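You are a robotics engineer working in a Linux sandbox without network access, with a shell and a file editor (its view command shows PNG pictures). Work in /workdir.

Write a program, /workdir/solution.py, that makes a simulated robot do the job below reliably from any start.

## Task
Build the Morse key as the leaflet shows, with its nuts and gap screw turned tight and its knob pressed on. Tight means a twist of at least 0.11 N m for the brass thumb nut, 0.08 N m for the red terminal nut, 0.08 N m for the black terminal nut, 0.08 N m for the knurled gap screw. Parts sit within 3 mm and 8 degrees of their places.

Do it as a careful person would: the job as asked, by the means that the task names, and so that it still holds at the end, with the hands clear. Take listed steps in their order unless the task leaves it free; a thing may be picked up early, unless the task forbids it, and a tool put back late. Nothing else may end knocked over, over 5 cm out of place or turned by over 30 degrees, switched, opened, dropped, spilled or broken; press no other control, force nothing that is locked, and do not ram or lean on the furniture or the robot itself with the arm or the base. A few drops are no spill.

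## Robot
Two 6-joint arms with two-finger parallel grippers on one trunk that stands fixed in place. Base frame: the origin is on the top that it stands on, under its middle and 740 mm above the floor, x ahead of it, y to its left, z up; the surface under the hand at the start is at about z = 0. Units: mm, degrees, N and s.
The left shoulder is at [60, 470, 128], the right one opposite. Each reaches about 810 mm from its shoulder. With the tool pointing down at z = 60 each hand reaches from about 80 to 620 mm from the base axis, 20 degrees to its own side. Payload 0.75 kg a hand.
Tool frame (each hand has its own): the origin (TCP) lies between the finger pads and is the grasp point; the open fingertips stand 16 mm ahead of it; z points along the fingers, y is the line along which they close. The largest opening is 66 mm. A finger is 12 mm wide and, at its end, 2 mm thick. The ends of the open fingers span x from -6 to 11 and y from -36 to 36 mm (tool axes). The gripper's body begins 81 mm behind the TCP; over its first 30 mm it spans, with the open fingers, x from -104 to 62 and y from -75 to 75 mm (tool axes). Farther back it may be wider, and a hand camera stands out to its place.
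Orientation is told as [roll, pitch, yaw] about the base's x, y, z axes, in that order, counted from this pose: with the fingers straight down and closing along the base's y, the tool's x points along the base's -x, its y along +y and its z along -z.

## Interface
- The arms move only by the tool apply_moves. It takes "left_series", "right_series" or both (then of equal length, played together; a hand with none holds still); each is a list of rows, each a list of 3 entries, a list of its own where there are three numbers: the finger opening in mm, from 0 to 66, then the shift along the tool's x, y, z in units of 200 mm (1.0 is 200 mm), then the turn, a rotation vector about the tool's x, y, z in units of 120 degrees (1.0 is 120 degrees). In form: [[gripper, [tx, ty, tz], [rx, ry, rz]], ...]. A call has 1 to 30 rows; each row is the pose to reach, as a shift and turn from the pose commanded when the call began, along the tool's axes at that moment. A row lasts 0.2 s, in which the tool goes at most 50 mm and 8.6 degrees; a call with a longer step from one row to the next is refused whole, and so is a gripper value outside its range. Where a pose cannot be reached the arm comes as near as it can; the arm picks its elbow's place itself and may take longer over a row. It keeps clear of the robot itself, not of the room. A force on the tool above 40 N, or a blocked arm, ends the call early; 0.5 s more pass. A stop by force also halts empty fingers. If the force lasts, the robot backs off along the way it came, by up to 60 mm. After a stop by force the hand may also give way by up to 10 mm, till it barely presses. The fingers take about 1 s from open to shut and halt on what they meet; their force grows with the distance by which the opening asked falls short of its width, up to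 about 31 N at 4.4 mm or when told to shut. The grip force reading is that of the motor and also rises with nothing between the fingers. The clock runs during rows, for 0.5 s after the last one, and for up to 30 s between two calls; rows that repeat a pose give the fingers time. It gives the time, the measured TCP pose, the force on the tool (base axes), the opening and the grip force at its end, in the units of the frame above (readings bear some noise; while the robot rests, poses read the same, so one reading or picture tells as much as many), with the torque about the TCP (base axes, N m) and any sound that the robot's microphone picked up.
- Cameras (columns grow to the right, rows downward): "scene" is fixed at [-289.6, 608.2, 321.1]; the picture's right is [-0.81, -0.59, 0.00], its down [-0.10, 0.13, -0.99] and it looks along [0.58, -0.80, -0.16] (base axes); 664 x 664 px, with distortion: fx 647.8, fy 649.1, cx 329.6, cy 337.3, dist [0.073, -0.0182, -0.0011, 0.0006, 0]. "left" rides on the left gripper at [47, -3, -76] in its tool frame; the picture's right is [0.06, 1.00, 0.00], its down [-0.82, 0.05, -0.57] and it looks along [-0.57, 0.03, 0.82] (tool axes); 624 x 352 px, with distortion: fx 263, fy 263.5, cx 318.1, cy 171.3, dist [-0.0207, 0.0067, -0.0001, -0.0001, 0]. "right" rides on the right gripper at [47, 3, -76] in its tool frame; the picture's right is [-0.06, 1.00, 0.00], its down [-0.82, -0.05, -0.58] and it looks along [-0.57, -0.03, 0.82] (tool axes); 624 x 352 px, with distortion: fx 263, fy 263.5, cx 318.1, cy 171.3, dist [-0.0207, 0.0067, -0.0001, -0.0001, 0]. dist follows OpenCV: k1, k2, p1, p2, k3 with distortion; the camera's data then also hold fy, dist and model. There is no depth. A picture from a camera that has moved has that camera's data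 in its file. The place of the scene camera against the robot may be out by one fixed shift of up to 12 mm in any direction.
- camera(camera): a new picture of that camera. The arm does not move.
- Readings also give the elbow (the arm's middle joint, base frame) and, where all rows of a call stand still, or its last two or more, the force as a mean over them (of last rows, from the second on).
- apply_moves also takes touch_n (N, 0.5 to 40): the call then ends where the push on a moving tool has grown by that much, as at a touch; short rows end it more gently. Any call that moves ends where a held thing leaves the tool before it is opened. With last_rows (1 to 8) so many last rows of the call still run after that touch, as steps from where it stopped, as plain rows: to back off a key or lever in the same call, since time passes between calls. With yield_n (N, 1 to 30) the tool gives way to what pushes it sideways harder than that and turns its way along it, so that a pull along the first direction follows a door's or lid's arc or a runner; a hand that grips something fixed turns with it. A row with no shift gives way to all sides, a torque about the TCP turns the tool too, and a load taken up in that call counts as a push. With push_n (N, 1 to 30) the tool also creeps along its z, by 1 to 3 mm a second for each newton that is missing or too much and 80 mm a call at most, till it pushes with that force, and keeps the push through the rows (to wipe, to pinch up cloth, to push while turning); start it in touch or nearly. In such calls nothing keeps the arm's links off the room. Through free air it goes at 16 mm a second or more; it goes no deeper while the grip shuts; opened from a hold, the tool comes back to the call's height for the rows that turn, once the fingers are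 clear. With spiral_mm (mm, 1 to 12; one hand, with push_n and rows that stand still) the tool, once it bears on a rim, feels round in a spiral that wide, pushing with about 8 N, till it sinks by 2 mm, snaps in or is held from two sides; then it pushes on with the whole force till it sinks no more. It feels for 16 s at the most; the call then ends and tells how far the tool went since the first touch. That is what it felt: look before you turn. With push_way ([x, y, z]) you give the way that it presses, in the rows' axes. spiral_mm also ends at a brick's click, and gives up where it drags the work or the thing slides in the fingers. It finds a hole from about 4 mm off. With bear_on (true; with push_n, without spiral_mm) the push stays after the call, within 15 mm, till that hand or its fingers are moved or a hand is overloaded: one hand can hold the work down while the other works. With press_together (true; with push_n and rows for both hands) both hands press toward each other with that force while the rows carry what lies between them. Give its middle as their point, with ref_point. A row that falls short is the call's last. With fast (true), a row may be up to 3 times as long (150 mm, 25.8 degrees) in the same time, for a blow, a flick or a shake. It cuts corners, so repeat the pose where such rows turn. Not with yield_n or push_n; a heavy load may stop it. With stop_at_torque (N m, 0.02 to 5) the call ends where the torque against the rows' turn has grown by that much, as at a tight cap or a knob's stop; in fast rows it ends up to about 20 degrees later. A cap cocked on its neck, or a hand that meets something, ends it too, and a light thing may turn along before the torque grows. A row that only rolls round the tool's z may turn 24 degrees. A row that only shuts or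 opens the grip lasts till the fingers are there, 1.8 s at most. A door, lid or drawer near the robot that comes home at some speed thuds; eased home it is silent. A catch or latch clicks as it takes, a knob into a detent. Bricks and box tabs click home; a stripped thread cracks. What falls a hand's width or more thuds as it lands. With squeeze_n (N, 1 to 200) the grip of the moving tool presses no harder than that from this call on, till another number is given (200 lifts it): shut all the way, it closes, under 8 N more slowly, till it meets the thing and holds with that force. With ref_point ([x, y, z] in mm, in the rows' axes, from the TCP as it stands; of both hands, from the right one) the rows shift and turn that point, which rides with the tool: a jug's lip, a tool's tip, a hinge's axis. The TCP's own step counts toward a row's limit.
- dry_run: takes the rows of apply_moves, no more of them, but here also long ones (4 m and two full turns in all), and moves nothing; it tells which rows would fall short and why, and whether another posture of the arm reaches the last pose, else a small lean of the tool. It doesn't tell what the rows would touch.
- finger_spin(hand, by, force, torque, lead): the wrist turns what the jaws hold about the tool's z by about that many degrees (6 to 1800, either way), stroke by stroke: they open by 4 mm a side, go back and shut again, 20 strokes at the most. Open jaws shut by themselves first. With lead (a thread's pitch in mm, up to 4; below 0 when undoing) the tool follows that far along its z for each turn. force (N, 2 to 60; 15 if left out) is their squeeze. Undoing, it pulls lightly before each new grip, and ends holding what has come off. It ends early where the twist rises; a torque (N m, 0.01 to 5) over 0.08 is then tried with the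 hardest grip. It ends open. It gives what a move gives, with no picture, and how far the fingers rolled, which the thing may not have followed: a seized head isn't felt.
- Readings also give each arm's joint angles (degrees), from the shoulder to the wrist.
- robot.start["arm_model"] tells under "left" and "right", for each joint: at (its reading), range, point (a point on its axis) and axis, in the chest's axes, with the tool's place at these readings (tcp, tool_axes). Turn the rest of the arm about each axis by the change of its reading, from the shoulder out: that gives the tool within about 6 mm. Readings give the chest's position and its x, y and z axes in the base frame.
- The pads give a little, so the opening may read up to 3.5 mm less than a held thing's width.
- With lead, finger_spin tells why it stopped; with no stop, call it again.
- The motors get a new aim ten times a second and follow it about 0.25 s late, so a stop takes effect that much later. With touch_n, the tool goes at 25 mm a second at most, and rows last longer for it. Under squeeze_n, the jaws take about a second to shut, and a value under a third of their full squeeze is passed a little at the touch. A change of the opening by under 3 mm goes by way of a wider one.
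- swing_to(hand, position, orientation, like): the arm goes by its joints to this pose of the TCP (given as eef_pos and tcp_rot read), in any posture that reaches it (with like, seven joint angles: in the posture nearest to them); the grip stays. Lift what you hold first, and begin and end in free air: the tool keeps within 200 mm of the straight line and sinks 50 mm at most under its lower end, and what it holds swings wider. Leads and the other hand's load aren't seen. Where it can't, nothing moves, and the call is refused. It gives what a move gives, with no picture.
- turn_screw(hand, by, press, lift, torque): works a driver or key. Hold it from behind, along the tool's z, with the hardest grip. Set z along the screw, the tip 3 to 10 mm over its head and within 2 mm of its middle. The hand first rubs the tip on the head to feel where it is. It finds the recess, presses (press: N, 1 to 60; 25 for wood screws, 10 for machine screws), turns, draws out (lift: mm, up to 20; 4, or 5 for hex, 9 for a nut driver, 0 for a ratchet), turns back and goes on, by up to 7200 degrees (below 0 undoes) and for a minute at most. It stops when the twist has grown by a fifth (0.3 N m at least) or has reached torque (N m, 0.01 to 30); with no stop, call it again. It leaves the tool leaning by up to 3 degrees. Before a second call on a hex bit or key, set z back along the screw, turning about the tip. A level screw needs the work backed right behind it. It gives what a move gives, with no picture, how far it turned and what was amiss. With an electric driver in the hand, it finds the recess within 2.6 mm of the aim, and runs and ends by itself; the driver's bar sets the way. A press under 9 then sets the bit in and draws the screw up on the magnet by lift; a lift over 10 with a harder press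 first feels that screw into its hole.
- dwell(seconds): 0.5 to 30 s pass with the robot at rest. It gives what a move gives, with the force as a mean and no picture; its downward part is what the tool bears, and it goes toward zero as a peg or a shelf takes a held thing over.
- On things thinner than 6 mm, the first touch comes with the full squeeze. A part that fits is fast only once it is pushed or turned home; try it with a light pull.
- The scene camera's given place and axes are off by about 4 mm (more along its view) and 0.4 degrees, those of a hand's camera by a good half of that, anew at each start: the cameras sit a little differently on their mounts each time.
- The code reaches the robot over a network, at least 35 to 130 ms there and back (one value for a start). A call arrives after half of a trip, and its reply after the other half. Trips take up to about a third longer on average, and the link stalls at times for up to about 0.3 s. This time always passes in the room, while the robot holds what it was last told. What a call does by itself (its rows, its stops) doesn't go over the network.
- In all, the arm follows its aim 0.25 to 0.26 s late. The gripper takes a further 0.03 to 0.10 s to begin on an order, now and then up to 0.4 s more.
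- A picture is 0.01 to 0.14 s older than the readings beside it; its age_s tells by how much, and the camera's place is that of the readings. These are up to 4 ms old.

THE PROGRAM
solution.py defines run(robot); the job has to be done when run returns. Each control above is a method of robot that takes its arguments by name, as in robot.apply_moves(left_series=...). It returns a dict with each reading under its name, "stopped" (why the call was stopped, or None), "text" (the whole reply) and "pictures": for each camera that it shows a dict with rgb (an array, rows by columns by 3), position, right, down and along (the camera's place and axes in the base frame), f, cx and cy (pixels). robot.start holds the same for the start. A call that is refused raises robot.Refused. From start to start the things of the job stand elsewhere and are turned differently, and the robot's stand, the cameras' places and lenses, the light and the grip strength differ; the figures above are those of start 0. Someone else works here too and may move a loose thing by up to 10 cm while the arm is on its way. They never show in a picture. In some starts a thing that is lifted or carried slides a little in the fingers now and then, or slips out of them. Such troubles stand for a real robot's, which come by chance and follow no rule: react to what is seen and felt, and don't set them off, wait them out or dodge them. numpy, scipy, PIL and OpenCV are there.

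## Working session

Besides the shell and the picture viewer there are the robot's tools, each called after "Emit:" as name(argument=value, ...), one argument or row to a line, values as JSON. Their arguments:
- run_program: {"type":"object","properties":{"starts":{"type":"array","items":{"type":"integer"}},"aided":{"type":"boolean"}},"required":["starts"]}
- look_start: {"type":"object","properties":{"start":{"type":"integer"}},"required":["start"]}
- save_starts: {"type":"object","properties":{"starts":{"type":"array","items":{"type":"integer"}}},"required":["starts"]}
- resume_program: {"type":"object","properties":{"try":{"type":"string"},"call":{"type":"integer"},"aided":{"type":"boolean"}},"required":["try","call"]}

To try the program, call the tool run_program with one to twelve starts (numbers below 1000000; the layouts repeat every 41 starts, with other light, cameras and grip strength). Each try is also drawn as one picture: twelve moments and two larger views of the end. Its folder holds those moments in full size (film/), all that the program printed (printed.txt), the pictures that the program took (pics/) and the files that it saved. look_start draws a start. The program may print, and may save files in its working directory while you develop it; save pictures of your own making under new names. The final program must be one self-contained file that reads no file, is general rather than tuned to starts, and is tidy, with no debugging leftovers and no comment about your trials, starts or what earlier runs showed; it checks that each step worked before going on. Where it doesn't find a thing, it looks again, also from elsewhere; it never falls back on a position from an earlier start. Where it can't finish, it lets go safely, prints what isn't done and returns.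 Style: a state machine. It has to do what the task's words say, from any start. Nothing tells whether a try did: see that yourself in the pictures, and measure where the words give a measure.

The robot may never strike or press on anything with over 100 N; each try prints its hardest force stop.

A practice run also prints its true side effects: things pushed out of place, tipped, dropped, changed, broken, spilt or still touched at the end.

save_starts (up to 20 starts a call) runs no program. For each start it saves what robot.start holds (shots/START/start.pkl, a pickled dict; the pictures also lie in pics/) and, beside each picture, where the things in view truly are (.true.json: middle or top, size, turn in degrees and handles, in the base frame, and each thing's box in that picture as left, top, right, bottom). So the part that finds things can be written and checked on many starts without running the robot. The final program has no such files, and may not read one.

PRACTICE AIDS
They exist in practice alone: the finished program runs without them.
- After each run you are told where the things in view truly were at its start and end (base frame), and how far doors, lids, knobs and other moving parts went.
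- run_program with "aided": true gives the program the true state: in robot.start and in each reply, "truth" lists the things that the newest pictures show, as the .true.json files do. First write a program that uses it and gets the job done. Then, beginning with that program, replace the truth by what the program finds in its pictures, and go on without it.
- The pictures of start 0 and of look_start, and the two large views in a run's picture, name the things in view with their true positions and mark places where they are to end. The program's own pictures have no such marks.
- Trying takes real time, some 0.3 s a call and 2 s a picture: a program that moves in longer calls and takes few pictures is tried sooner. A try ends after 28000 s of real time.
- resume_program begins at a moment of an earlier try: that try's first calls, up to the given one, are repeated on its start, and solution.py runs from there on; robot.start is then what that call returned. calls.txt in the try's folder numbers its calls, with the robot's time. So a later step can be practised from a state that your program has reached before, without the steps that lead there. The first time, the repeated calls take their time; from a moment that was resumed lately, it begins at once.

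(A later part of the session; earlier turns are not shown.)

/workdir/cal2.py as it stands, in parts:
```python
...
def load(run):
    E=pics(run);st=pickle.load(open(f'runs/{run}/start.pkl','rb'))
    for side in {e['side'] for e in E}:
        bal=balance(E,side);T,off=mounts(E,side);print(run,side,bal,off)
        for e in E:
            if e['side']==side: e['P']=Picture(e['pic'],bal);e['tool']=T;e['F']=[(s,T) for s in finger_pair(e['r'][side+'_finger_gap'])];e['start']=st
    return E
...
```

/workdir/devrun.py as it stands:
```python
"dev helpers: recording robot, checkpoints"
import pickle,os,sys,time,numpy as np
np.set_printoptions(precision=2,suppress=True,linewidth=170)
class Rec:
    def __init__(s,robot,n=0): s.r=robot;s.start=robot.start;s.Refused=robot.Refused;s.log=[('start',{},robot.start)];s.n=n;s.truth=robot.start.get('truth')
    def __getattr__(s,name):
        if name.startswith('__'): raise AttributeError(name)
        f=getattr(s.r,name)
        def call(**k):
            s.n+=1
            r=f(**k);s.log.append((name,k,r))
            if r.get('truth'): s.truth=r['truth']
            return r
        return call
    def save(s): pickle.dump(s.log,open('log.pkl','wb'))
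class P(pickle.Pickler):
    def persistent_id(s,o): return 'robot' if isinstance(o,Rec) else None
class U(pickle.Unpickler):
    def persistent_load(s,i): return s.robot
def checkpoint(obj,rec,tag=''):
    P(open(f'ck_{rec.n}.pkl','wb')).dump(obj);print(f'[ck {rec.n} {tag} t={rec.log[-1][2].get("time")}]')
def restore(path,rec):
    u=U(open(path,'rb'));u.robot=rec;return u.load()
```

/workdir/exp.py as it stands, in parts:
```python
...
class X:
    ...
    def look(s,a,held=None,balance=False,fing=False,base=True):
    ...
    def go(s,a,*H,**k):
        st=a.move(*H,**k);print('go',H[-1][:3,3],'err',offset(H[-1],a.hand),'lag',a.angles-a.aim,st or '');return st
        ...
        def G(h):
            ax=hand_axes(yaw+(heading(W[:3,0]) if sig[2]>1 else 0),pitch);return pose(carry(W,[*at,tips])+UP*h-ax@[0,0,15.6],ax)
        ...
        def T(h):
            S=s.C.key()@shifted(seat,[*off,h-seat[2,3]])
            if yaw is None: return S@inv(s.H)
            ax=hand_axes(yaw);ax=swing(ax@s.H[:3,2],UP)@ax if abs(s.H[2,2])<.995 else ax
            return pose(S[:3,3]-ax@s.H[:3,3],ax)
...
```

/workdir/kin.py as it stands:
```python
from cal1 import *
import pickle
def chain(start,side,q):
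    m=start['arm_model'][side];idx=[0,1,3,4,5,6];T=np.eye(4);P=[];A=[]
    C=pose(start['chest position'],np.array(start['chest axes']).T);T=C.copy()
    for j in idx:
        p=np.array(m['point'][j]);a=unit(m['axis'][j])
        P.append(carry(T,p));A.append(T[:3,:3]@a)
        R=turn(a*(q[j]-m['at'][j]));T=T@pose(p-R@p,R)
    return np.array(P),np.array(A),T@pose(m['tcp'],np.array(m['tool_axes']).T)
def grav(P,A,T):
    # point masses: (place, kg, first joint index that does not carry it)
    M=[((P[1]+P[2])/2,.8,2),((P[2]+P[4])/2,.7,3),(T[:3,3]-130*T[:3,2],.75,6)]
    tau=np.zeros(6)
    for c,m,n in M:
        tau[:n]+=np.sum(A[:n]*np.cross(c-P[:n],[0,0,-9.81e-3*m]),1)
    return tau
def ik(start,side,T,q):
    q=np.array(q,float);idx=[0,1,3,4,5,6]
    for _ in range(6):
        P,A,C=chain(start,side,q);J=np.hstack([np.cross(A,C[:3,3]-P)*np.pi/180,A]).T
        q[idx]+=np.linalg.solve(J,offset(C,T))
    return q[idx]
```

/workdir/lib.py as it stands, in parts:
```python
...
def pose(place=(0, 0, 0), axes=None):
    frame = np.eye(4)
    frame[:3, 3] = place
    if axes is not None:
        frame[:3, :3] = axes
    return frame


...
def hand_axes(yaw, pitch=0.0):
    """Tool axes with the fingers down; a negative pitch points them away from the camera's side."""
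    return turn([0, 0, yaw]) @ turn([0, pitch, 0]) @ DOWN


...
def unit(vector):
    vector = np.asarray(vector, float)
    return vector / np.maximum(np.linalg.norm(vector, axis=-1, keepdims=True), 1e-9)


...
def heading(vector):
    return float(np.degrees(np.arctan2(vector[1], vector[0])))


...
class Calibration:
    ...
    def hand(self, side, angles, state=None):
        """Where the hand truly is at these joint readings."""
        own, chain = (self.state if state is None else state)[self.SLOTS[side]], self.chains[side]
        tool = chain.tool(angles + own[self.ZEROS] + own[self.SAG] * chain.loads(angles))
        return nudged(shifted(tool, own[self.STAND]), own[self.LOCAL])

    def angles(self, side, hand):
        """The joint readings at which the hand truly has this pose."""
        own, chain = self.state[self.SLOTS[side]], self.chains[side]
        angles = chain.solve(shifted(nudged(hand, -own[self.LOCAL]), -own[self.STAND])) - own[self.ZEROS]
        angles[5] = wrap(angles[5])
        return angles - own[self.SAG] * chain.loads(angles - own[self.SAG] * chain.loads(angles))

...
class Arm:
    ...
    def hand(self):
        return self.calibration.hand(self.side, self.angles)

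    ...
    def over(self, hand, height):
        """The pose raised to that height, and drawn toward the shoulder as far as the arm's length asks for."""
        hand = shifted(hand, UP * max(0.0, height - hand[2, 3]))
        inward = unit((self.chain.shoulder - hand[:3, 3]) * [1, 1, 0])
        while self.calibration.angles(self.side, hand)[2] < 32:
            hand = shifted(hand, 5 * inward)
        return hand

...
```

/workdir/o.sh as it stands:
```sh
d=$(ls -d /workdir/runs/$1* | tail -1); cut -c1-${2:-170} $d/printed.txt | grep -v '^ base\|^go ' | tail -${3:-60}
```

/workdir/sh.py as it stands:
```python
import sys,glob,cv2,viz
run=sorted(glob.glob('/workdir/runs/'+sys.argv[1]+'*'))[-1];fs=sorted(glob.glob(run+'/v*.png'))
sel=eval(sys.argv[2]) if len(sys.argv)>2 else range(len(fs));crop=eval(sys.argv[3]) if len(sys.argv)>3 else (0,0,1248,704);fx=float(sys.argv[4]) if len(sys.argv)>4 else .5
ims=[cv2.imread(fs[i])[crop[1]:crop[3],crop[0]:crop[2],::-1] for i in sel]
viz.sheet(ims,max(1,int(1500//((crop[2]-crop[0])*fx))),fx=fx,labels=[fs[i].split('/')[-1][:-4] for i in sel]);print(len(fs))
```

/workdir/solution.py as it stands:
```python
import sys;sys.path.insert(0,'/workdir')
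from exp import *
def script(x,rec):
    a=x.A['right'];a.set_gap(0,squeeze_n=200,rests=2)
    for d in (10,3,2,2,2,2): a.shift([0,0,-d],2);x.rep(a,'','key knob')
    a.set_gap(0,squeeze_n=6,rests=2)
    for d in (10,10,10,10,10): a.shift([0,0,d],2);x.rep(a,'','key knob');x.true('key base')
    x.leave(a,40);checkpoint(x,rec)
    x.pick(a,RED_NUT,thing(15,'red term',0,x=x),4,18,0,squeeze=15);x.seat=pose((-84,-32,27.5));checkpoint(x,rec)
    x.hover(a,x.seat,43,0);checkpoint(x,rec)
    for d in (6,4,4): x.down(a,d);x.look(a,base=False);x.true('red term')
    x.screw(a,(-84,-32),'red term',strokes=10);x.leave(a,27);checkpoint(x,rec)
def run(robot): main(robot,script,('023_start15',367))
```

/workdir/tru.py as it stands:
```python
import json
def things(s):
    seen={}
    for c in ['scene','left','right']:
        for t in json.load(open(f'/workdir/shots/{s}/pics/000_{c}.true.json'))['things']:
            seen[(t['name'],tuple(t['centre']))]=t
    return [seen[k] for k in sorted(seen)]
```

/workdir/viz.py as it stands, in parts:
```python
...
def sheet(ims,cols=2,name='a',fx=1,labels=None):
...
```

```bash
cd /workdir; sh o.sh 024 150 90 | head -50; python3 sh.py 024 "range(len(fs))" "(424,0,824,400)" 0.75
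```

```text
 51.8 Tz -0.02 F [0.5, 0.9, 4.1] 27.5 [70.44  1.49 69.18]  TRUE [ 349. -131.   78.] 163.0 0
 51.8 Tz 0.01 F [0.4, 0.6, 3.3] 27.5 [70.36  1.29 66.57]  TRUE [ 349. -131.   75.] 163.0 0
 51.8 Tz -0.01 F [0.6, 0.9, 5.1] 27.5 [70.57  1.09 65.07]  TRUE [ 349. -131.   74.] 163.0 0
 51.9 Tz 0.02 F [-0.8, 0.3, 7.2] 27.5 [70.05  1.33 64.35]  TRUE [ 349. -131.   73.] 163.0 0
 51.9 Tz -0.05 F [0.1, 0.3, 10.3] 27.5 [69.73  1.86 64.03]  TRUE [ 350. -130.   73.] 163.0 0
 51.8 Tz 0.07 F [0.8, 0.6, 12.2] 27.5 [69.6   2.16 63.02] ['heard: snap'] TRUE [ 350. -130.   72.] 163.0 0
 52.0 Tz -0.02 F [-3.1, -2.1, -2.7] 27.8 [70.55 -0.55 63.2 ]  TRUE [ 348. -130.   73.] 163.0 1
TRUE [349. -60.  43.] -90.0 0
 51.8 Tz 0.0 F [-1.3, 1.3, -3.9] 28.3 [70.05 -2.08 68.27] ['heard: pop'] TRUE [ 346. -130.   77.] 162.0 2
TRUE [349. -60.  43.] -90.0 0
 51.7 Tz 0.04 F [0.9, 2.5, -6.1] 27.8 [70.37 -2.6  75.24]  TRUE [ 346. -130.   83.] 163.0 2
TRUE [349. -60.  43.] -90.0 0
 51.8 Tz -0.05 F [0.4, 2.0, -6.8] 27.8 [72.37 -1.09 82.6 ]  TRUE [ 347. -132.   91.] 162.0 2
TRUE [349. -60.  43.] -90.0 0
 51.8 Tz 0.0 F [1.2, 1.8, -5.6] 27.8 [72.25 -1.28 92.18]  TRUE [ 347. -132.  100.] 162.0 2
TRUE [349. -60.  43.] -90.0 0
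 see q 0.05 135 moved [-0.67  0.24 -0.78 -0.42 -1.49 -0.01] sd [1.12 1.08 2.59 3.17 3.2 ]
placed [70.77 -0.67 48.72] [ 1.49 -0.41 -0.01]
[ck 394  t=None]
 see q 0.6 121 moved [ 0.61 -0.6  -0.21  0.   -0.    0.  ] sd [0.3  0.16 0.62 0.1  0.1 ]
settle 2 miss [ 1.32  0.79 -2.31] [ 0.1  -0.02 -0.06]
 see q 0.65 147 moved [-0.14  0.21 -0.19  0.    0.    0.  ] sd [0.27 0.13 0.51 0.1  0.1 ]
settle 3 miss [ 0.08 -0.26 -0.54] [-0.47  0.51 -0.35]
gap 16.6 15.1
 see q 0.6 125 moved [-0.19 -0.69  0.04  0.31  0.54  0.  ] sd [0.25 0.24 0.44 1.17 1.35]
held [-0.88 -0.14 18.93] tips [ 0.68 -0.66  3.31]
[ck 405  t=481.8]
 see q 0.61 125 moved [-0.05 -0.01 -0.04 -0.02  0.22  0.01] sd [0.26 0.15 0.46 0.46 1.58]
 part in key [-81.8  -31.87  50.61] [ -0.98  -1.11 -53.96] H [-0.83 -0.15 18.97]
settle 1 miss [-0.83  0.45 -0.19] [ 0.25 -0.14  0.03]
 see q 0.56 125 moved [ 0.09 -0.02 -0.07 -0.02 -0.13  0.01] sd [0.26 0.15 0.46 0.47 1.59]
 part in key [-83.53 -31.08  46.12] [ -0.93  -0.88 -54.05] H [-0.92 -0.17 19.04]
settle 5 miss [-0.2  -0.15  1.28] [ 0.15 -0.23  0.03]
 part in key [-84.15 -31.8   41.72] [ -1.06  -0.83 -54.05] H [-0.92 -0.17 19.04]
[ck 414  t=490.6]
down  [1.8, 2.5, 3.8]
 part in key [-84.07 -31.91  37.41] [ -1.11  -0.74 -54.06] H [-0.92 -0.17 19.04]
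TRUE [317.  24.  55.] -144.0 1
down  [1.3, 1.7, 3.4]
 part in key [-84.36 -31.57  34.  ] [ -1.01  -0.69 -54.06] H [-0.92 -0.17 19.04]
TRUE [317.  24.  51.] -144.0 1
down  [1.6, 4.4, 10.5]
 part in key [-84.05 -31.37  32.3 ] [ -1.01  -0.69 -54.07] H [-0.92 -0.17 19.04]
TRUE [317.  24.  50.] -146.0 0
 149.4 Tz 0.0 F [-4.4, -7.4, -0.2] 16.7 [-84.25 -32.3   29.56]  TRUE [317.  24.  50.] -85.0 0
 149.4 Tz 0.02 F [0.5, 0.7, -0.7] 15.9 [-84.51 -32.16  25.26]  TRUE [317.  24.  49.] -18.0 0
 149.6 Tz 0.03 F [-6.9, -13.7, -0.7] 16.4 [-83.09 -33.22  24.52]  TRUE [316.  24.  48.] 41.0 0
 149.5 Tz -0.03 F [-0.6, -0.6, 0.9] 16.1 [-85.34 -33.21  27.04]  TRUE [316.  24.  48.] 115.0 0
 149.5 Tz 0.01 F [0.7, -0.9, 0.0] 16.7 [-83.69 -33.18  26.98]  TRUE [316.  24.  47.] 174.0 0
 149.5 Tz -0.02 F [6.3, 13.6, 2.4] 16.9 [-85.02 -33.46  26.47]  TRUE [316.  24.  46.] -123.0 0
7
```

View /workdir/pics/a.png

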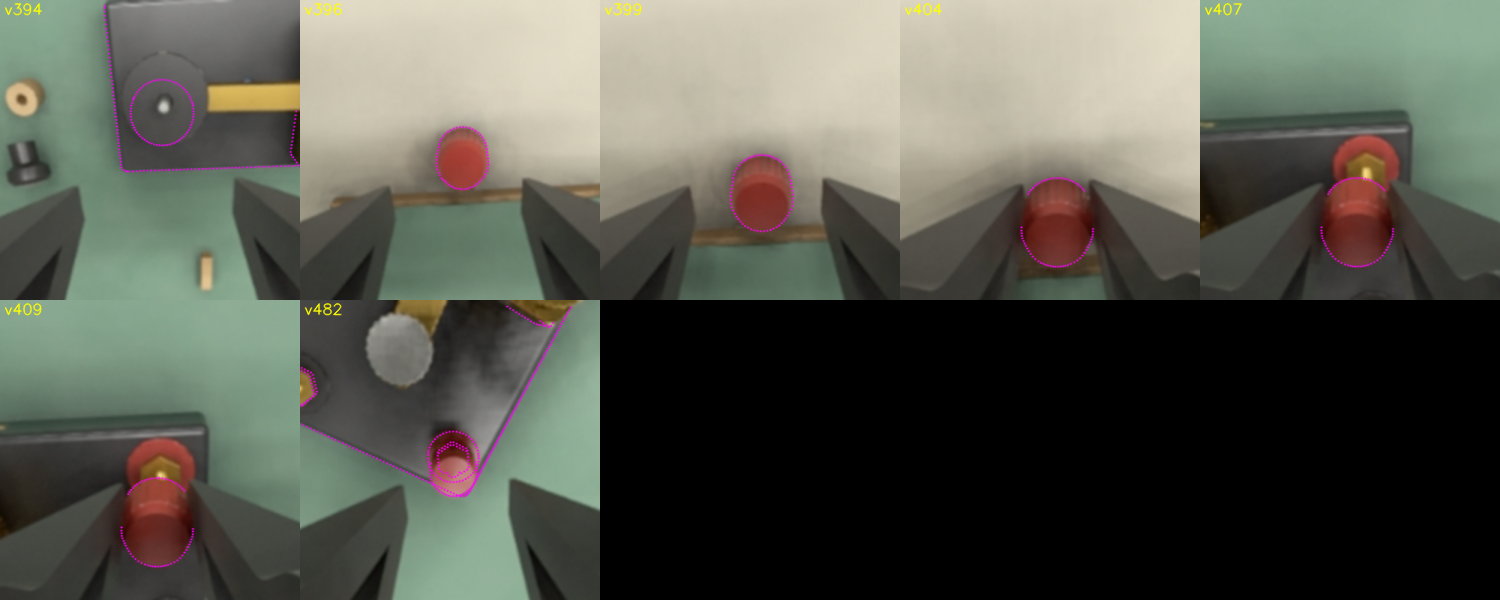

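```bash
cd /workdir
python3 - <<'E'
import cv2,viz
viz.sheet([cv2.imread(f'shots/{s}/pics/000_{c}.png')[...,::-1] for s,c in((0,'left'),(0,'right'),(18,'right'),(13,'left'))],2,fx=1.2)
E
ls -l --time-style=full-iso runs/024_start15/solution.py runs/024_start15/film.png runs/024_start15/ck_*.pkl runs/023_start15/film.png; cat cal2.py | head -30; cat cal1.py | head -30
```

```text
-rw-r--r-- 1 agent agent   850785 1970-01-01 00:00:00.000000000 +0000 runs/023_start15/film.png
-rw-r--r-- 1 agent agent  3131711 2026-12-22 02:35:00.307827411 +0000 runs/024_start15/ck_394.pkl
-rw-r--r-- 1 agent agent  3118473 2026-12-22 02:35:12.622551282 +0000 runs/024_start15/ck_405.pkl
-rw-r--r-- 1 agent agent  3118323 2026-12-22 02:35:22.322886956 +0000 runs/024_start15/ck_414.pkl
-rw-r--r-- 1 agent agent 11939906 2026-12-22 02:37:55.669686687 +0000 runs/024_start15/ck_482.pkl
-rw-r--r-- 1 agent agent   813576 1970-01-01 00:00:00.000000000 +0000 runs/024_start15/film.png
-rw-r--r-- 1 agent agent      735 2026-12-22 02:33:44.652313086 +0000 runs/024_start15/solution.py
from kin import *
import cal1
def green(rgb):
    c=rgb[::3,::3].reshape(-1,3).astype(float);t=tone(c)
    k=(t[:,1]<-.05)&(t[:,1]>-.17)&(t[:,0]>5.0)&(np.abs(t[:,2]-.04)<.06)
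    return c[k]
def balance(E,side): return np.array([84,110,90])/np.median(np.vstack([green(e['pic']['rgb']) for e in E if e['side']==side]),0)
def mounts(E,side):
    "tool pose in camera frame from the fingers"
    E=[e for e in E if e['side']==side][:8];T0=inv(campose(E[0]['pic']))@toolpose(E[0]);T=T0.copy()
    pr=np.array([.5]*3+[60]*3);Ps=[(Picture(e['pic'],balance(E,side)),finger_pair(e['r'][side+'_finger_gap'])) for e in E]
    for reach in (14,8,5,3,3):
        H=np.diag(pr);b=pr*offset(T0,T)
        for pic,(w_,r_) in Ps:
            o=Outline(pic,w_,T,[(r_,T)]);d,w=o.search(pic,reach);X=carry(T,o.points);n=o.normal*pic.focus
            g=np.column_stack([n/X[:,2:],-np.sum(n*X[:,:2],1)/X[:,2]**2]);J=np.hstack([g,np.cross(X-T[:3,3],g)*np.pi/180])
            W=w*o.weight/(1+(d/reach*3)**2)**2*(o.points[:,2]>-22);H=H+J.T@(J*W[:,None]);b=b-J.T@(W*d)
        T=nudged(T,-np.linalg.solve(H,b))
    return T,offset(T0,T)
def load(run):
    E=pics(run);st=pickle.load(open(f'runs/{run}/start.pkl','rb'))
    for side in {e['side'] for e in E}:
        bal=balance(E,side);T,off=mounts(E,side);print(run,side,bal,off)
        for e in E:
            if e['side']==side: e['P']=Picture(e['pic'],bal);e['tool']=T;e['F']=[(s,T) for s in finger_pair(e['r'][side+'_finger_gap'])];e['start']=st
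    return E
B0=dict(ph=21.,pl=2.5,bev=1.5,cor=3.,bx=-15.6,bh=12.,bi=9.1,bo=37.1,bz=47.,sy=28.2,sr=2.4,ax=-52.,ar=4.85,az=28.1,px=24.5,pr=2.9,pz=30.3,rx=56.7,ro=9.7,ri=7.,rz=24.7,rb=1.,tx=-84.2,ty=32.3,wr=10.6,wz=23.2,hr=7.,hz=27.,tz=39.3,tr=2.5,st=67.,L=100.,W=46.)
def base(p):
    g=type('o',(),p);S=[block((-g.L,g.L),(-g.W,g.W),(g.pl,g.ph),BLACK,g.cor,g.bev)]
    for s in (1,-1):
from lib import *
from viz import *
from dev import rot
from scipy.optimize import least_squares
import scipy.sparse as sp
np.set_printoptions(precision=2,suppress=True,linewidth=160)
P0=dict(ph=17.,pl=1.5,bx=-16.,bh=12.,bi=10.,bm=20.,bo=39.,bz=47.,sy=28.,sr=2.5,ax=-52.,ar=5.,az=24.,px=26.,pr=3.,pz=27.,rx=58.,ro=10.,ri=7.,rz=20.,tx=-85.,ty=31.,wr=11.5,wz=18.5,hr=7.,hz=23.,tz=38.,tr=2.5,sl=3.5,sz=40.,L=100.,W=46.,st=67.)
def base(p):
    g=type('o',(),p);S=[block((-g.L,g.L),(-g.W,g.W),(g.pl,g.ph),BLACK,3,1.0)]
    for s in (1,-1):
        ys=lambda a,b:(a,b) if s>0 else (-b,-a)
        S+=[block((g.bx-g.bh,g.bx+g.bh),ys(g.bi,g.bo),(g.ph,g.bz),BRASS),
            turned([(g.sr,g.bz),(g.sr,g.st-1.2),(g.sr-1.2,g.st)],BRASS,(g.bx,s*g.sy),12,creases=False),
            rod(g.wr,g.ph,g.wz,RED if s<0 else BLACK,(g.tx,s*g.ty),creases=False),
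            turned([(g.hr,g.wz),(g.hr,g.hz)],BRASS,(g.tx,s*g.ty),6,axes=turn([0,0,HEXA])),
            turned([(g.tr,g.hz),(g.tr,g.tz-1.2),(g.tr-1.2,g.tz)],BRASS,(g.tx,s*g.ty),12,creases=False)]
    S+=[rod(g.ar,g.ph,g.az,BRASS,(g.ax,0),sides=16),turned([(g.pr,g.ph),(g.pr,g.pz-1),(g.pr-1,g.pz)],BRASS,(g.px,0),12,creases=False),
        rod(g.ro,g.ph,g.rz,BRASS,(g.rx,0)),mark(g.ri,g.rz,HOLE,(g.rx,0))]
    return Shape(*S)
HEXA=30
KEY=level_pose((349,-60,9),-90)
BOARD=Shape(block((-290,290),(-160,160),(0,9),GREEN));BAT=level_pose((374,-64,0),-90)
def finger(s):
    f=lambda pts:[(x,s*y,z) for x,y,z in pts]
    return Shape(Solid(f([(8.5,0,17),(-1,0,17),(8.5,1.5,17),(-1,1.5,17),(27,3,-35),(27,18,-35),(-15,3,-35),(-15,18,-35)]),FINGER),
      Solid(f([(27,3,-35),(27,18,-35),(-15,3,-35),(-15,18,-35),(38,4,-50),(38,21,-50),(36,4,-62),(36,21,-62),(-20,4,-62),(-20,21,-62)]),FINGER))
FI=[finger(-1),finger(1)]
def campose(pic): return pose(pic['position'],np.array([pic['right'],pic['down'],pic['along']]).T)
def toolpose(e): return pose(e['r'][e['side']+'_eef_pos'],rot(e['r'][e['side']+'_tcp_rot']))
def fingers(e):
```

View /workdir/pics/a.png

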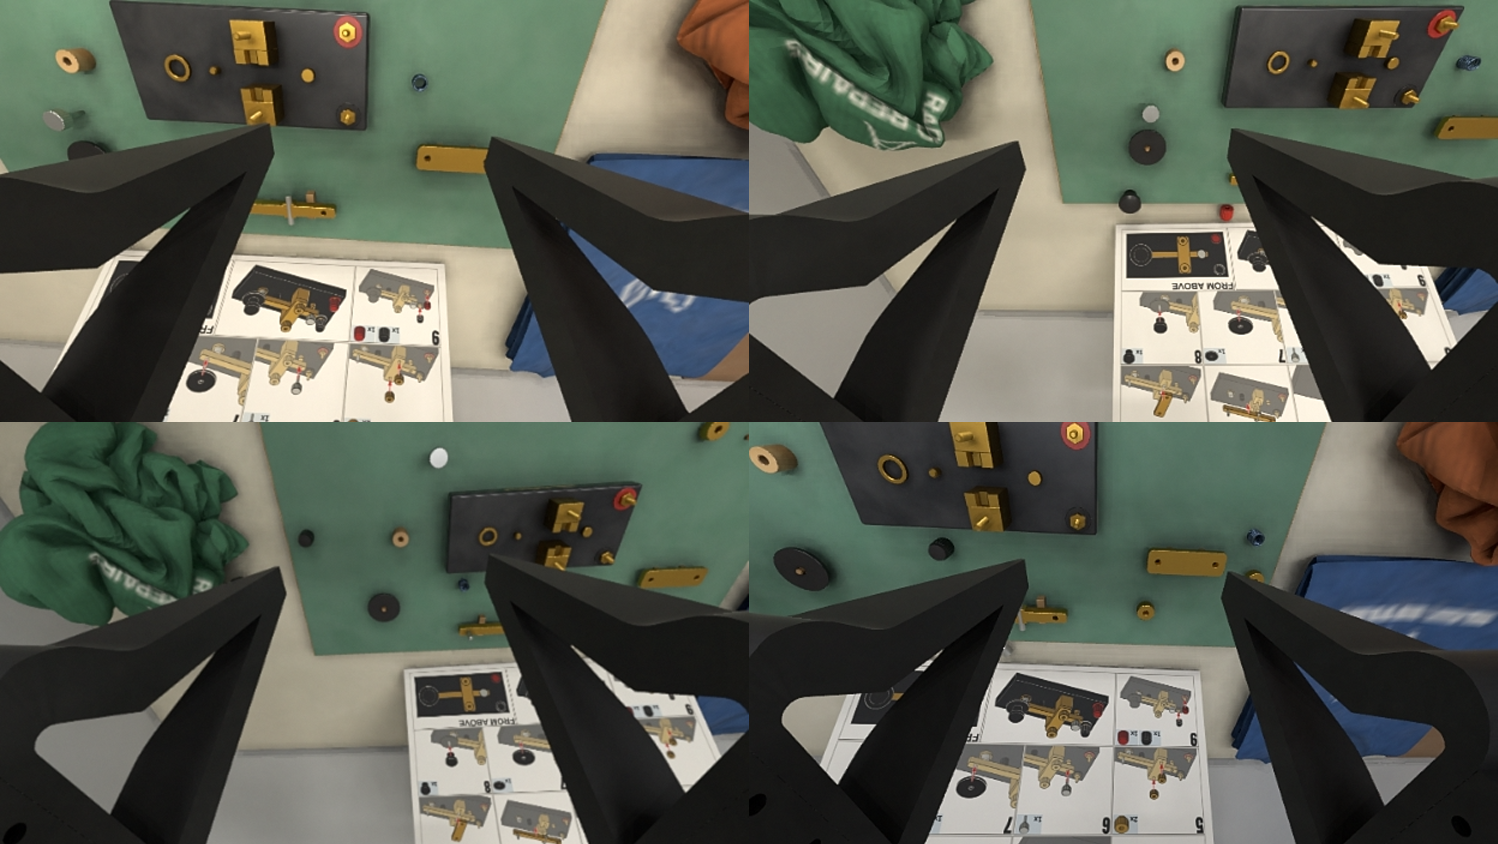

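```bash
cd /workdir; cat > solution.py <<'E'
import sys;sys.path.insert(0,'/workdir')
from exp import *
import pickle
SMALL=('stud','spring','thumb','gap screw','knob','terminal nut','disc','lever','bridge')
def run(robot):
    rec=Rec(robot);x=X(rec);D=[];T={}
    def snap(a,tag,learn=False,**k):
        if learn: x.look(a,**k);shot=rec.log[-1][2]['pictures'][a.side]
        else: shot=a.snap()
        for t in rec.log[-1][2].get('truth',[]) if not isinstance(rec.log[-1][2].get('truth'),dict) else rec.log[-1][2]['truth']['things']:
            if any(n in t['name'] for n in SMALL) and 'morse' not in t['name']: T.setdefault((t['name'],round(t['centre'][0]/8),round(t['centre'][1]/8)),t)
        D.append(dict(side=a.side,angles=a.angles.copy(),gap=a.gap,shot=shot,tag=tag,truth=rec.log[-1][2].get('truth')))
    try:
        order=sorted(x.A.values(),key=lambda a:abs(a.hand[1,3]));sg=lambda a:1 if a.side=='left' else -1
        for a in order: x.go(a,pose((200,sg(a)*190,230),hand_axes(0,20)),rests=1)
        for a in order:
            snap(a,'survey')
            for X_,p in ((270,7),(340,-4),(400,-16)):
                x.go(a,pose((X_,sg(a)*190,230),hand_axes(0,p)),rests=1);snap(a,'survey')
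        for side in ('left','right'):
            a=x.A[side];o=x.A['left' if side=='right' else 'right'];x.go(o,pose((340,sg(o)*350,270),hand_axes(0)));s=-sg(a)
            x.go(a,pose((330,-60 if s>0 else 10,190),hand_axes(0)),rests=1);snap(a,'base',True,balance=True,fing=True)
            a.opening=30.
            x.go(a,pose((349,-60 if s>0 else 30,160),hand_axes(80*s)),rests=1);snap(a,'base',True,fing=True)
            x.go(a,pose((350,-80 if s>0 else 30,140),hand_axes(-60*s)),rests=1);snap(a,'base',True,fing=True)
            for t in sorted(T.values(),key=lambda t:t['centre'][0]):
                c=np.array(t['centre'],float)
                if (c[1]>20)!=(side=='left'): continue
                top=t['foot_top_z'][1];way=c-a.chain.shoulder;yaw=heading(way)
                big=any(n in t['name'] for n in ('disc','lever','bridge'));hard=t['tilt']>5 or 'stud' in t['name'] or 'screw' in t['name']
                for tag,h,ahead,gap in (('high',c[2]+110,20,66),('low',c[2]+62,15,50),('near',top+26,0,max(t['size'][:2])+16)):
                    if big and tag!='high' or tag=='low' and not hard: continue
                    for p in range(0,-41,-4):
                        ax=hand_axes(yaw,p);G=pose(np.array([c[0],c[1],h])-(ahead+(h-c[2]-15)*np.tan(np.radians(-p)))*unit(way*[1,1,0]),ax)
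                        if a.calibration.angles(side,G)[2]>34: break
                    if c[0]>500 and tag=='near' and p>-20: G=pose(G[:3,3],hand_axes(yaw,-20))
                    a.opening=float(min(gap,66))
                    x.go(a,*([a.over(a.hand,130),a.over(G,130)] if tag=='high' else []),G,rests=1);snap(a,(tag,t))
            x.go(a,a.over(a.hand,170))
    finally:
        st={k:v for k,v in robot.start.items()}
        pickle.dump(dict(start=st,views=D,things=list(T.values())),open('data.pkl','wb'));print(len(D),len(T))
E
```

```text
(no output)
```

Emit:
run_program(
  starts=[0,1],
  aided=true,
)

```text
start 0: the program ran to its end; ended at 79 s after 78 calls; force stops 0; side effects: none; picture: runs/025_start0/film.png
truly, at the start (base frame, mm): contact stud middle [217.0, -4.0, 16.0], turned -116.0 degrees; coil spring middle [353.0, 84.0, 16.0], turned -118.0 degrees; key lever middle [484.0, -64.0, 32.0], turned -90.0 degrees; bearing bridge middle [419.0, 126.0, 22.0], turned -90.0 degrees; finger disc middle [444.0, -239.0, 21.0], turned -90.0 degrees; brass thumb nut middle [200.0, -172.0, 9.0], turned 78.0 degrees; brass thumb nut middle [128.0, -58.0, 7.0], turned 174.0 degrees; knurled gap screw middle [397.0, -237.0, 25.0], turned -43.0 degrees; key knob middle [518.0, -260.0, 23.0], turned -104.0 degrees; red terminal nut middle [549.0, -126.0, 9.0], turned -91.0 degrees; black terminal nut middle [267.0, -15.0, 18.0], turned -167.0 degrees; key base middle [349.0, -60.0, 43.0], turned -90.0 degrees; green work board middle [374.0, -64.0, 14.0], turned -90.0 degrees; green t-shirt middle [329.0, -518.0, 42.0]; morse key leaflet middle [664.0, -69.0, 133.0], turned -89.0 degrees; orange t-shirt middle [278.0, 398.0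, 51.0]
truly, at the end (base frame, mm): contact stud middle [217.0, -4.0, 16.0], turned -116.0 degrees; coil spring middle [353.0, 84.0, 16.0], turned -118.0 degrees; key lever middle [484.0, -64.0, 32.0], turned -90.0 degrees; bearing bridge middle [419.0, 126.0, 22.0], turned -90.0 degrees; finger disc middle [444.0, -239.0, 21.0], turned -90.0 degrees; brass thumb nut middle [200.0, -172.0, 9.0], turned 78.0 degrees; brass thumb nut middle [128.0, -58.0, 7.0], turned 174.0 degrees; knurled gap screw middle [397.0, -237.0, 25.0], turned -43.0 degrees; key knob middle [518.0, -260.0, 23.0], turned -104.0 degrees; red terminal nut middle [549.0, -126.0, 9.0], turned -91.0 degrees; black terminal nut middle [267.0, -15.0, 18.0], turned -167.0 degrees; morse key leaflet middle [664.0, -69.0, 133.0], turned -89.0 degrees; orange t-shirt middle [278.0, 398.0, 51.0]; green work board middle [374.0, -64.0, 14.0], turned -90.0 degrees; key base middle [349.0, -60.0, 43.0], turned -90.0 degrees; folded blue t-shirt middle [582.0, 387.0, 29.0], turned -89.0 degrees
 [ 0.09  1.32 -0.36 -0.3   0.32 -0.21] 
 fingers 0.38 [ 0.01 -0.05 -0.24 -0.05  0.01 -0.02]
 base 0.69 955 [-0.67  0.06  0.02 -0.06 -0.15 -0.07]
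go [124.74 -77.73 117.  ] err [ 1.55  0.06 -2.82 -0.51 -0.46 -0.37] lag [ 0.05  0.47 -0.09 -0.6   0.    0.6 ] 
go [128. -58.  40.] err [ 1.68 -2.12  1.13  0.29 -0.66  0.14] lag [ 0.01 -0.62  0.75 -0.69 -0.52  0.22] 
go [ 191.5 -190.1  119. ] err [ 0.29  1.16 -2.89 -0.54 -0.44  0.39] lag [ 0.44  0.62 -0.09 -0.68 -0.22  0.31] 
go [ 193.62 -185.58   71.  ] err [ 1.3   0.13  2.91  0.52 -0.59  0.14] lag [-0.01 -0.61  0.11 -0.37 -0.22  0.05] 
go [ 200. -172.   47.] err [-0.42 -5.51 -0.39 -0.54 -0.08  0.1 ] lag [-0.16 -0.53  0.81 -0.37  0.18 -0.04] 
go [210.61 -22.95 126.  ] err [ 1.23 -2.79 -2.59 -0.41 -0.59 -0.08] lag [ 0.04 -0.23  0.87 -0.7  -0.45  0.24] 
go [212.21 -18.21  78.  ] err [ 1.62  0.51  3.63  0.21 -0.7  -0.06] lag [ 0.08 -0.3  -0.22 -0.62  0.1   0.32] 
go [217.  -4.  48.] err [-0.33 -3.91 -0.77 -0.73 -0.41 -0.01] lag [ 0.14 -0.3   0.69 -0.66  0.18  0.37] 
go [258.72 -33.2  128.  ] err [  4.03   0.31 -11.56  -1.34  -0.09  -0.27] lag [-0.15  1.67 -0.49 -0.65  0.    0.21] 
go [267. -15.  52.] err [ 4.91  2.52  4.92 -0.12 -0.59  0.08] lag [-0.15  0.48 -1.82 -0.61  1.2  -0.06] 
go [ 380.55 -248.38  135.  ] err [ 2.59  3.74 -0.57 -0.44  0.56  0.19] lag [ 0.25  1.26 -1.6  -0.05  1.06  0.07] 
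go [ 384.66 -245.53   87.  ] err [ 2.19  0.75  7.36  0.23 -0.45 -0.16] lag [-0.06 -0.45 -0.88 -0.07  0.83  0.13] 
go [ 397. -237.   67.] err [-0.96 -1.62  1.46 -0.24  0.18 -0.21] lag [-0.06 -0.24  0.05 -0.1   0.48  0.19] 
go [ 426.86 -249.31  131.  ] err [ 2.17 -1.06  1.17 -0.08 -0.06  0.09] lag [-0.22  0.19 -0.51 -0.1   0.32 -0.29] 
go [464.76 -82.43 142.  ] err [ 0.69  2.88  5.42 -0.29  0.01  0.19] lag [ 0.23  1.82 -4.44 -0.21  2.83  0.  ] 
go [ 499.82 -268.34  133.  ] err [-0.84  0.07 -7.22 -0.24  1.13 -0.14] lag [-0.06  0.9  -0.07  0.26  0.3   0.05] 
go [ 518. -260.   63.] err [-0.01 -1.46 -6.96 -0.23  1.23  0.  ] lag [-0.3   1.04 -0.51  0.55  0.69 -0.58] 
go [ 527.21 -141.33  119.  ] err [ 3.53 -1.39  4.27 -0.1  -0.08 -0.03] lag [-0.28  1.24 -3.15 -0.11  1.91 -0.27] 
go [ 534.05 -136.52   71.  ] err [ 2.86 -1.82  5.46  0.   -0.26 -0.08] lag [-0.26  0.22 -1.45 -0.13  1.02 -0.19] 
go [ 546.47 -127.78   46.  ] err [  0.92  -2.35 -12.9   -0.89   1.41  -0.23] lag [-0.26  1.81 -1.15  0.11  1.01 -0.07] 
go [ 547.39 -130.12  170.  ] err [  0.02  -0.35 -17.11  -0.78   1.18   0.16] lag [-0.06  0.96  1.28  0.11 -0.82 -0.23] 
37 11

start 1: the program ran to its end; ended at 78 s after 74 calls; force stops 0; side effects: none; picture: runs/025_start1/film.png
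truly, at the start (base frame, mm): contact stud middle [192.0, 5.0, 7.0], turned 95.0 degrees; coil spring middle [268.0, 46.0, 16.0], turned -117.0 degrees; key lever middle [484.0, -64.0, 32.0], turned -90.0 degrees; bearing bridge middle [419.0, 126.0, 22.0], turned -90.0 degrees; finger disc middle [444.0, -239.0, 21.0], turned -90.0 degrees; brass thumb nut middle [495.0, 37.0, 16.0], turned 80.0 degrees; brass thumb nut middle [195.0, 42.0, 7.0], turned -128.0 degrees; knurled gap screw middle [219.0, -134.0, 25.0], turned -110.0 degrees; key knob middle [156.0, -143.0, 14.0], turned -180.0 degrees; red terminal nut middle [443.0, -287.0, 18.0], turned -7.0 degrees; black terminal nut middle [417.0, -338.0, 18.0], turned 102.0 degrees; key base middle [349.0, -60.0, 43.0], turned -90.0 degrees; green work board middle [374.0, -64.0, 14.0], turned -90.0 degrees; green t-shirt middle [329.0, -518.0, 42.0]; morse key leaflet middle [657.0, -89.0, 133.0], turned -89.0 degrees; orange t-shirt middle [278.0, 398.0, 51.0]
truly, at the end (base frame, mm): contact stud middle [192.0, 5.0, 7.0], turned 95.0 degrees; coil spring middle [268.0, 46.0, 16.0], turned -117.0 degrees; key lever middle [484.0, -64.0, 32.0], turned -90.0 degrees; bearing bridge middle [419.0, 126.0, 22.0], turned -90.0 degrees; finger disc middle [444.0, -239.0, 21.0], turned -90.0 degrees; brass thumb nut middle [495.0, 37.0, 16.0], turned 80.0 degrees; brass thumb nut middle [195.0, 42.0, 7.0], turned -128.0 degrees; knurled gap screw middle [219.0, -134.0, 25.0], turned -110.0 degrees; key knob middle [156.0, -143.0, 14.0], turned -180.0 degrees; red terminal nut middle [443.0, -287.0, 18.0], turned -7.0 degrees; black terminal nut middle [417.0, -338.0, 18.0], turned 102.0 degrees; key base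 middle [349.0, -60.0, 43.0], turned -90.0 degrees; green work board middle [374.0, -64.0, 14.0], turned -90.0 degrees; morse key leaflet middle [657.0, -89.0, 133.0], turned -89.0 degrees; orange t-shirt middle [278.0, 398.0, 51.0]; folded blue t-shirt middle [582.0, 387.0, 29.0], turned -89.0 degrees
170.  ] err [ -0.34   0.66 -14.98   0.84   1.16  -0.16] lag [ 0.11  0.64  1.54 -0.26 -0.76  0.23] 
go [340. 350. 270.] err [-0.25 -0.52 -1.78 -1.02  0.21 -0.49] lag [ 0.56 -0.18  0.53 -1.03 -0.55  0.93] 
go [330. -60. 190.] err [-0.8  0.1 -0.9 -0.4 -0.   0.4] lag [ 0.17  0.19 -0.14 -0.22  0.28 -0.24] 
 fingers 0.63 [ 1.2  -2.27 -1.31  0.08  0.08 -0.25]
 base 0.57 1352 [ 0.5  -6.89 -5.72  0.97  0.75 -1.07]
go [349. -60. 160.] err [-0.29  1.78  4.01  0.08 -0.49  0.09] lag [ 0.28  0.03 -0.81 -0.35  0.43  0.19] 
 fingers 0.54 [ 0.04 -0.07 -0.35 -0.1  -0.03 -0.03]
 base 0.58 1028 [ 0.28  0.74  0.63 -0.08  0.21  0.22]
go [350. -80. 140.] err [ 1.12  1.87 -9.78 -1.01  0.43  0.38] lag [ 0.15  1.5  -0.59 -0.31  0.17 -0.22] 
 fingers 0.4 [ 0.01 -0.06 -0.16 -0.05 -0.01 -0.02]
 base 0.66 961 [-0.87 -0.32  0.19  0.09 -0.22 -0.09]
go [ 150.36 -162.19  124.  ] err [ 2.3  -0.39 -2.91 -0.68 -0.24 -0.24] lag [-0.13  0.6  -0.12 -0.52  0.08  0.28] 
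go [ 156. -143.   54.] err [ 2.16  0.25  3.51  0.15 -0.55  0.  ] lag [-0.05 -0.41 -0.24 -0.58  0.35  0.26] 
go [186.64 -14.27 117.  ] err [ 2.69 -2.32 -1.01 -0.56 -0.34 -0.19] lag [-0.19  0.05  0.11 -0.49  0.28  0.1 ] 
go [187.98  -9.45  69.  ] err [ 3.01  0.86  2.62  0.02 -0.46 -0.04] lag [-0.14  0.05 -0.61 -0.46  0.41  0.04] 
go [192.   5.  39.] err [ 1.31 -4.14 -1.43 -0.67 -0.35 -0.07] lag [-0.07 -0.21  0.67 -0.56  0.1   0.21] 
go [ 210.44 -152.08  135.  ] err [ 2.55  1.09 -4.26 -0.92 -0.06  0.05] lag [-0.04  1.12 -0.53 -0.47  0.21  0.05] 
go [ 212.58 -147.56   87.  ] err [ 1.88  0.5   2.22  0.34 -0.67  0.24] lag [ 0.02 -0.33 -0.04 -0.51 -0.23  0.01] 
go [ 219. -134.   67.] err [-0.01 -2.95 -0.75 -0.74 -0.14  0.28] lag [ 0.05 -0.02  0.19 -0.51  0.44  0.01] 
go [ 398.24 -344.93  128.  ] err [-3.65 -0.39 -1.7   0.04  0.35  0.26] lag [ 0.06 -0.33  0.77  0.17 -0.12 -0.26] 
go [ 417. -338.   52.] err [ 1.13  0.8   4.18  0.3  -0.29  0.11] lag [-0.04 -0.4  -0.34  0.21  0.36 -0.26] 
go [ 424.95 -295.62  128.  ] err [-0.69 -0.79 -0.13  0.03  0.27 -0.05] lag [-0.13 -0.02  0.06  0.15  0.2  -0.12] 
go [ 443. -287.   52.] err [ 2.48  1.92  4.05  0.37 -0.22  0.18] lag [-0.02 -0.04 -0.81  0.27  0.49 -0.32] 
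go [ 426.86 -249.31  131.  ] err [-2.93  0.04 -9.74 -0.56  1.35  0.2 ] lag [ 0.11  0.94  0.54  0.22 -0.04 -0.15] 
go [464.75 -82.42 142.  ] err [-1.47  0.8  -2.71 -0.36  0.05  0.1 ] lag [ 0.25  0.07  0.38 -0.24 -0.17  0.12] 
go [459.68 -85.1  170.  ] err [ 0.67  0.31 -2.6  -0.12  0.01 -0.13] lag [ 0.01  0.22  0.09 -0.09 -0.22  0.12] 
35 11
```

```bash
cd /workdir; python3 - <<'E'
import pickle,viz
D=pickle.load(open('runs/025_start0/data.pkl','rb'))
viz.sheet([v['shot']['rgb'] for v in D['views'][:8]],2,fx=.9)
E
grep -v "^ " runs/025_start0/printed.txt | cut -c1-150 | awk '{print}' | grep -i "reach\|stop\|error" | head
```

```text
(no output)
```

View /workdir/pics/a.png

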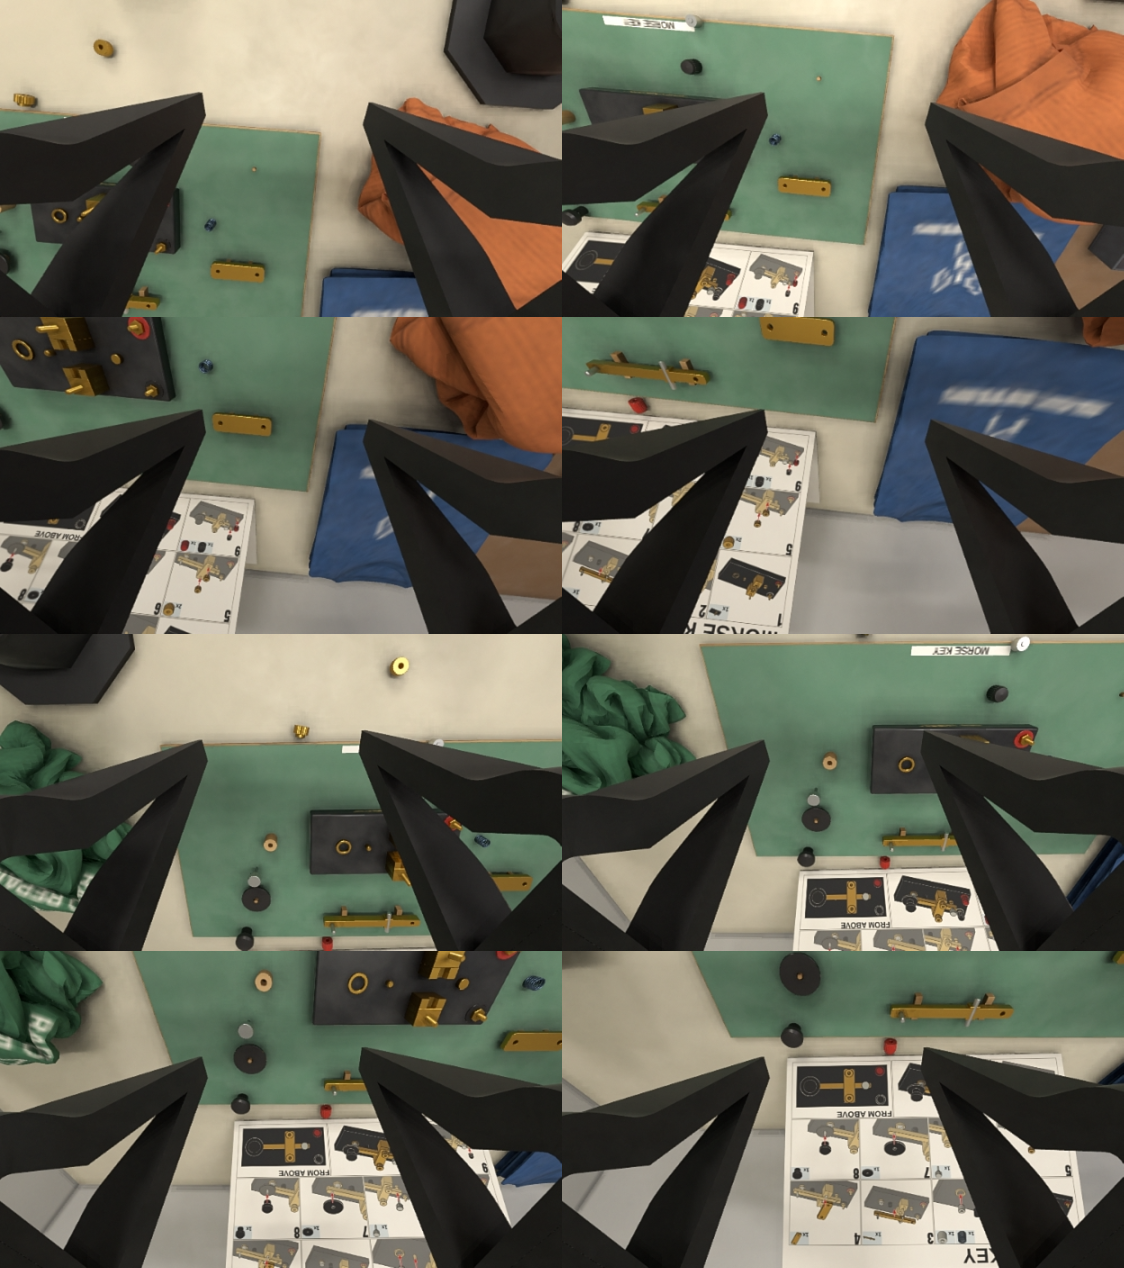

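```bash
cd /workdir; python3 - <<'E'
s=open('solution.py').read()
s=s.replace("    rec=Rec(robot);","    out=sys.stdout;sys.stdout=open('log.txt','w')\n    rec=Rec(robot);").replace("((270,7),(340,-4),(400,-16))","((250,10),(300,2),(350,-7),(400,-16))").replace("        st={k:v","        sys.stdout=out;st={k:v")
open('solution.py','w').write(s)
E
cp solution.py collect1.py
```

```text
(no output)
```

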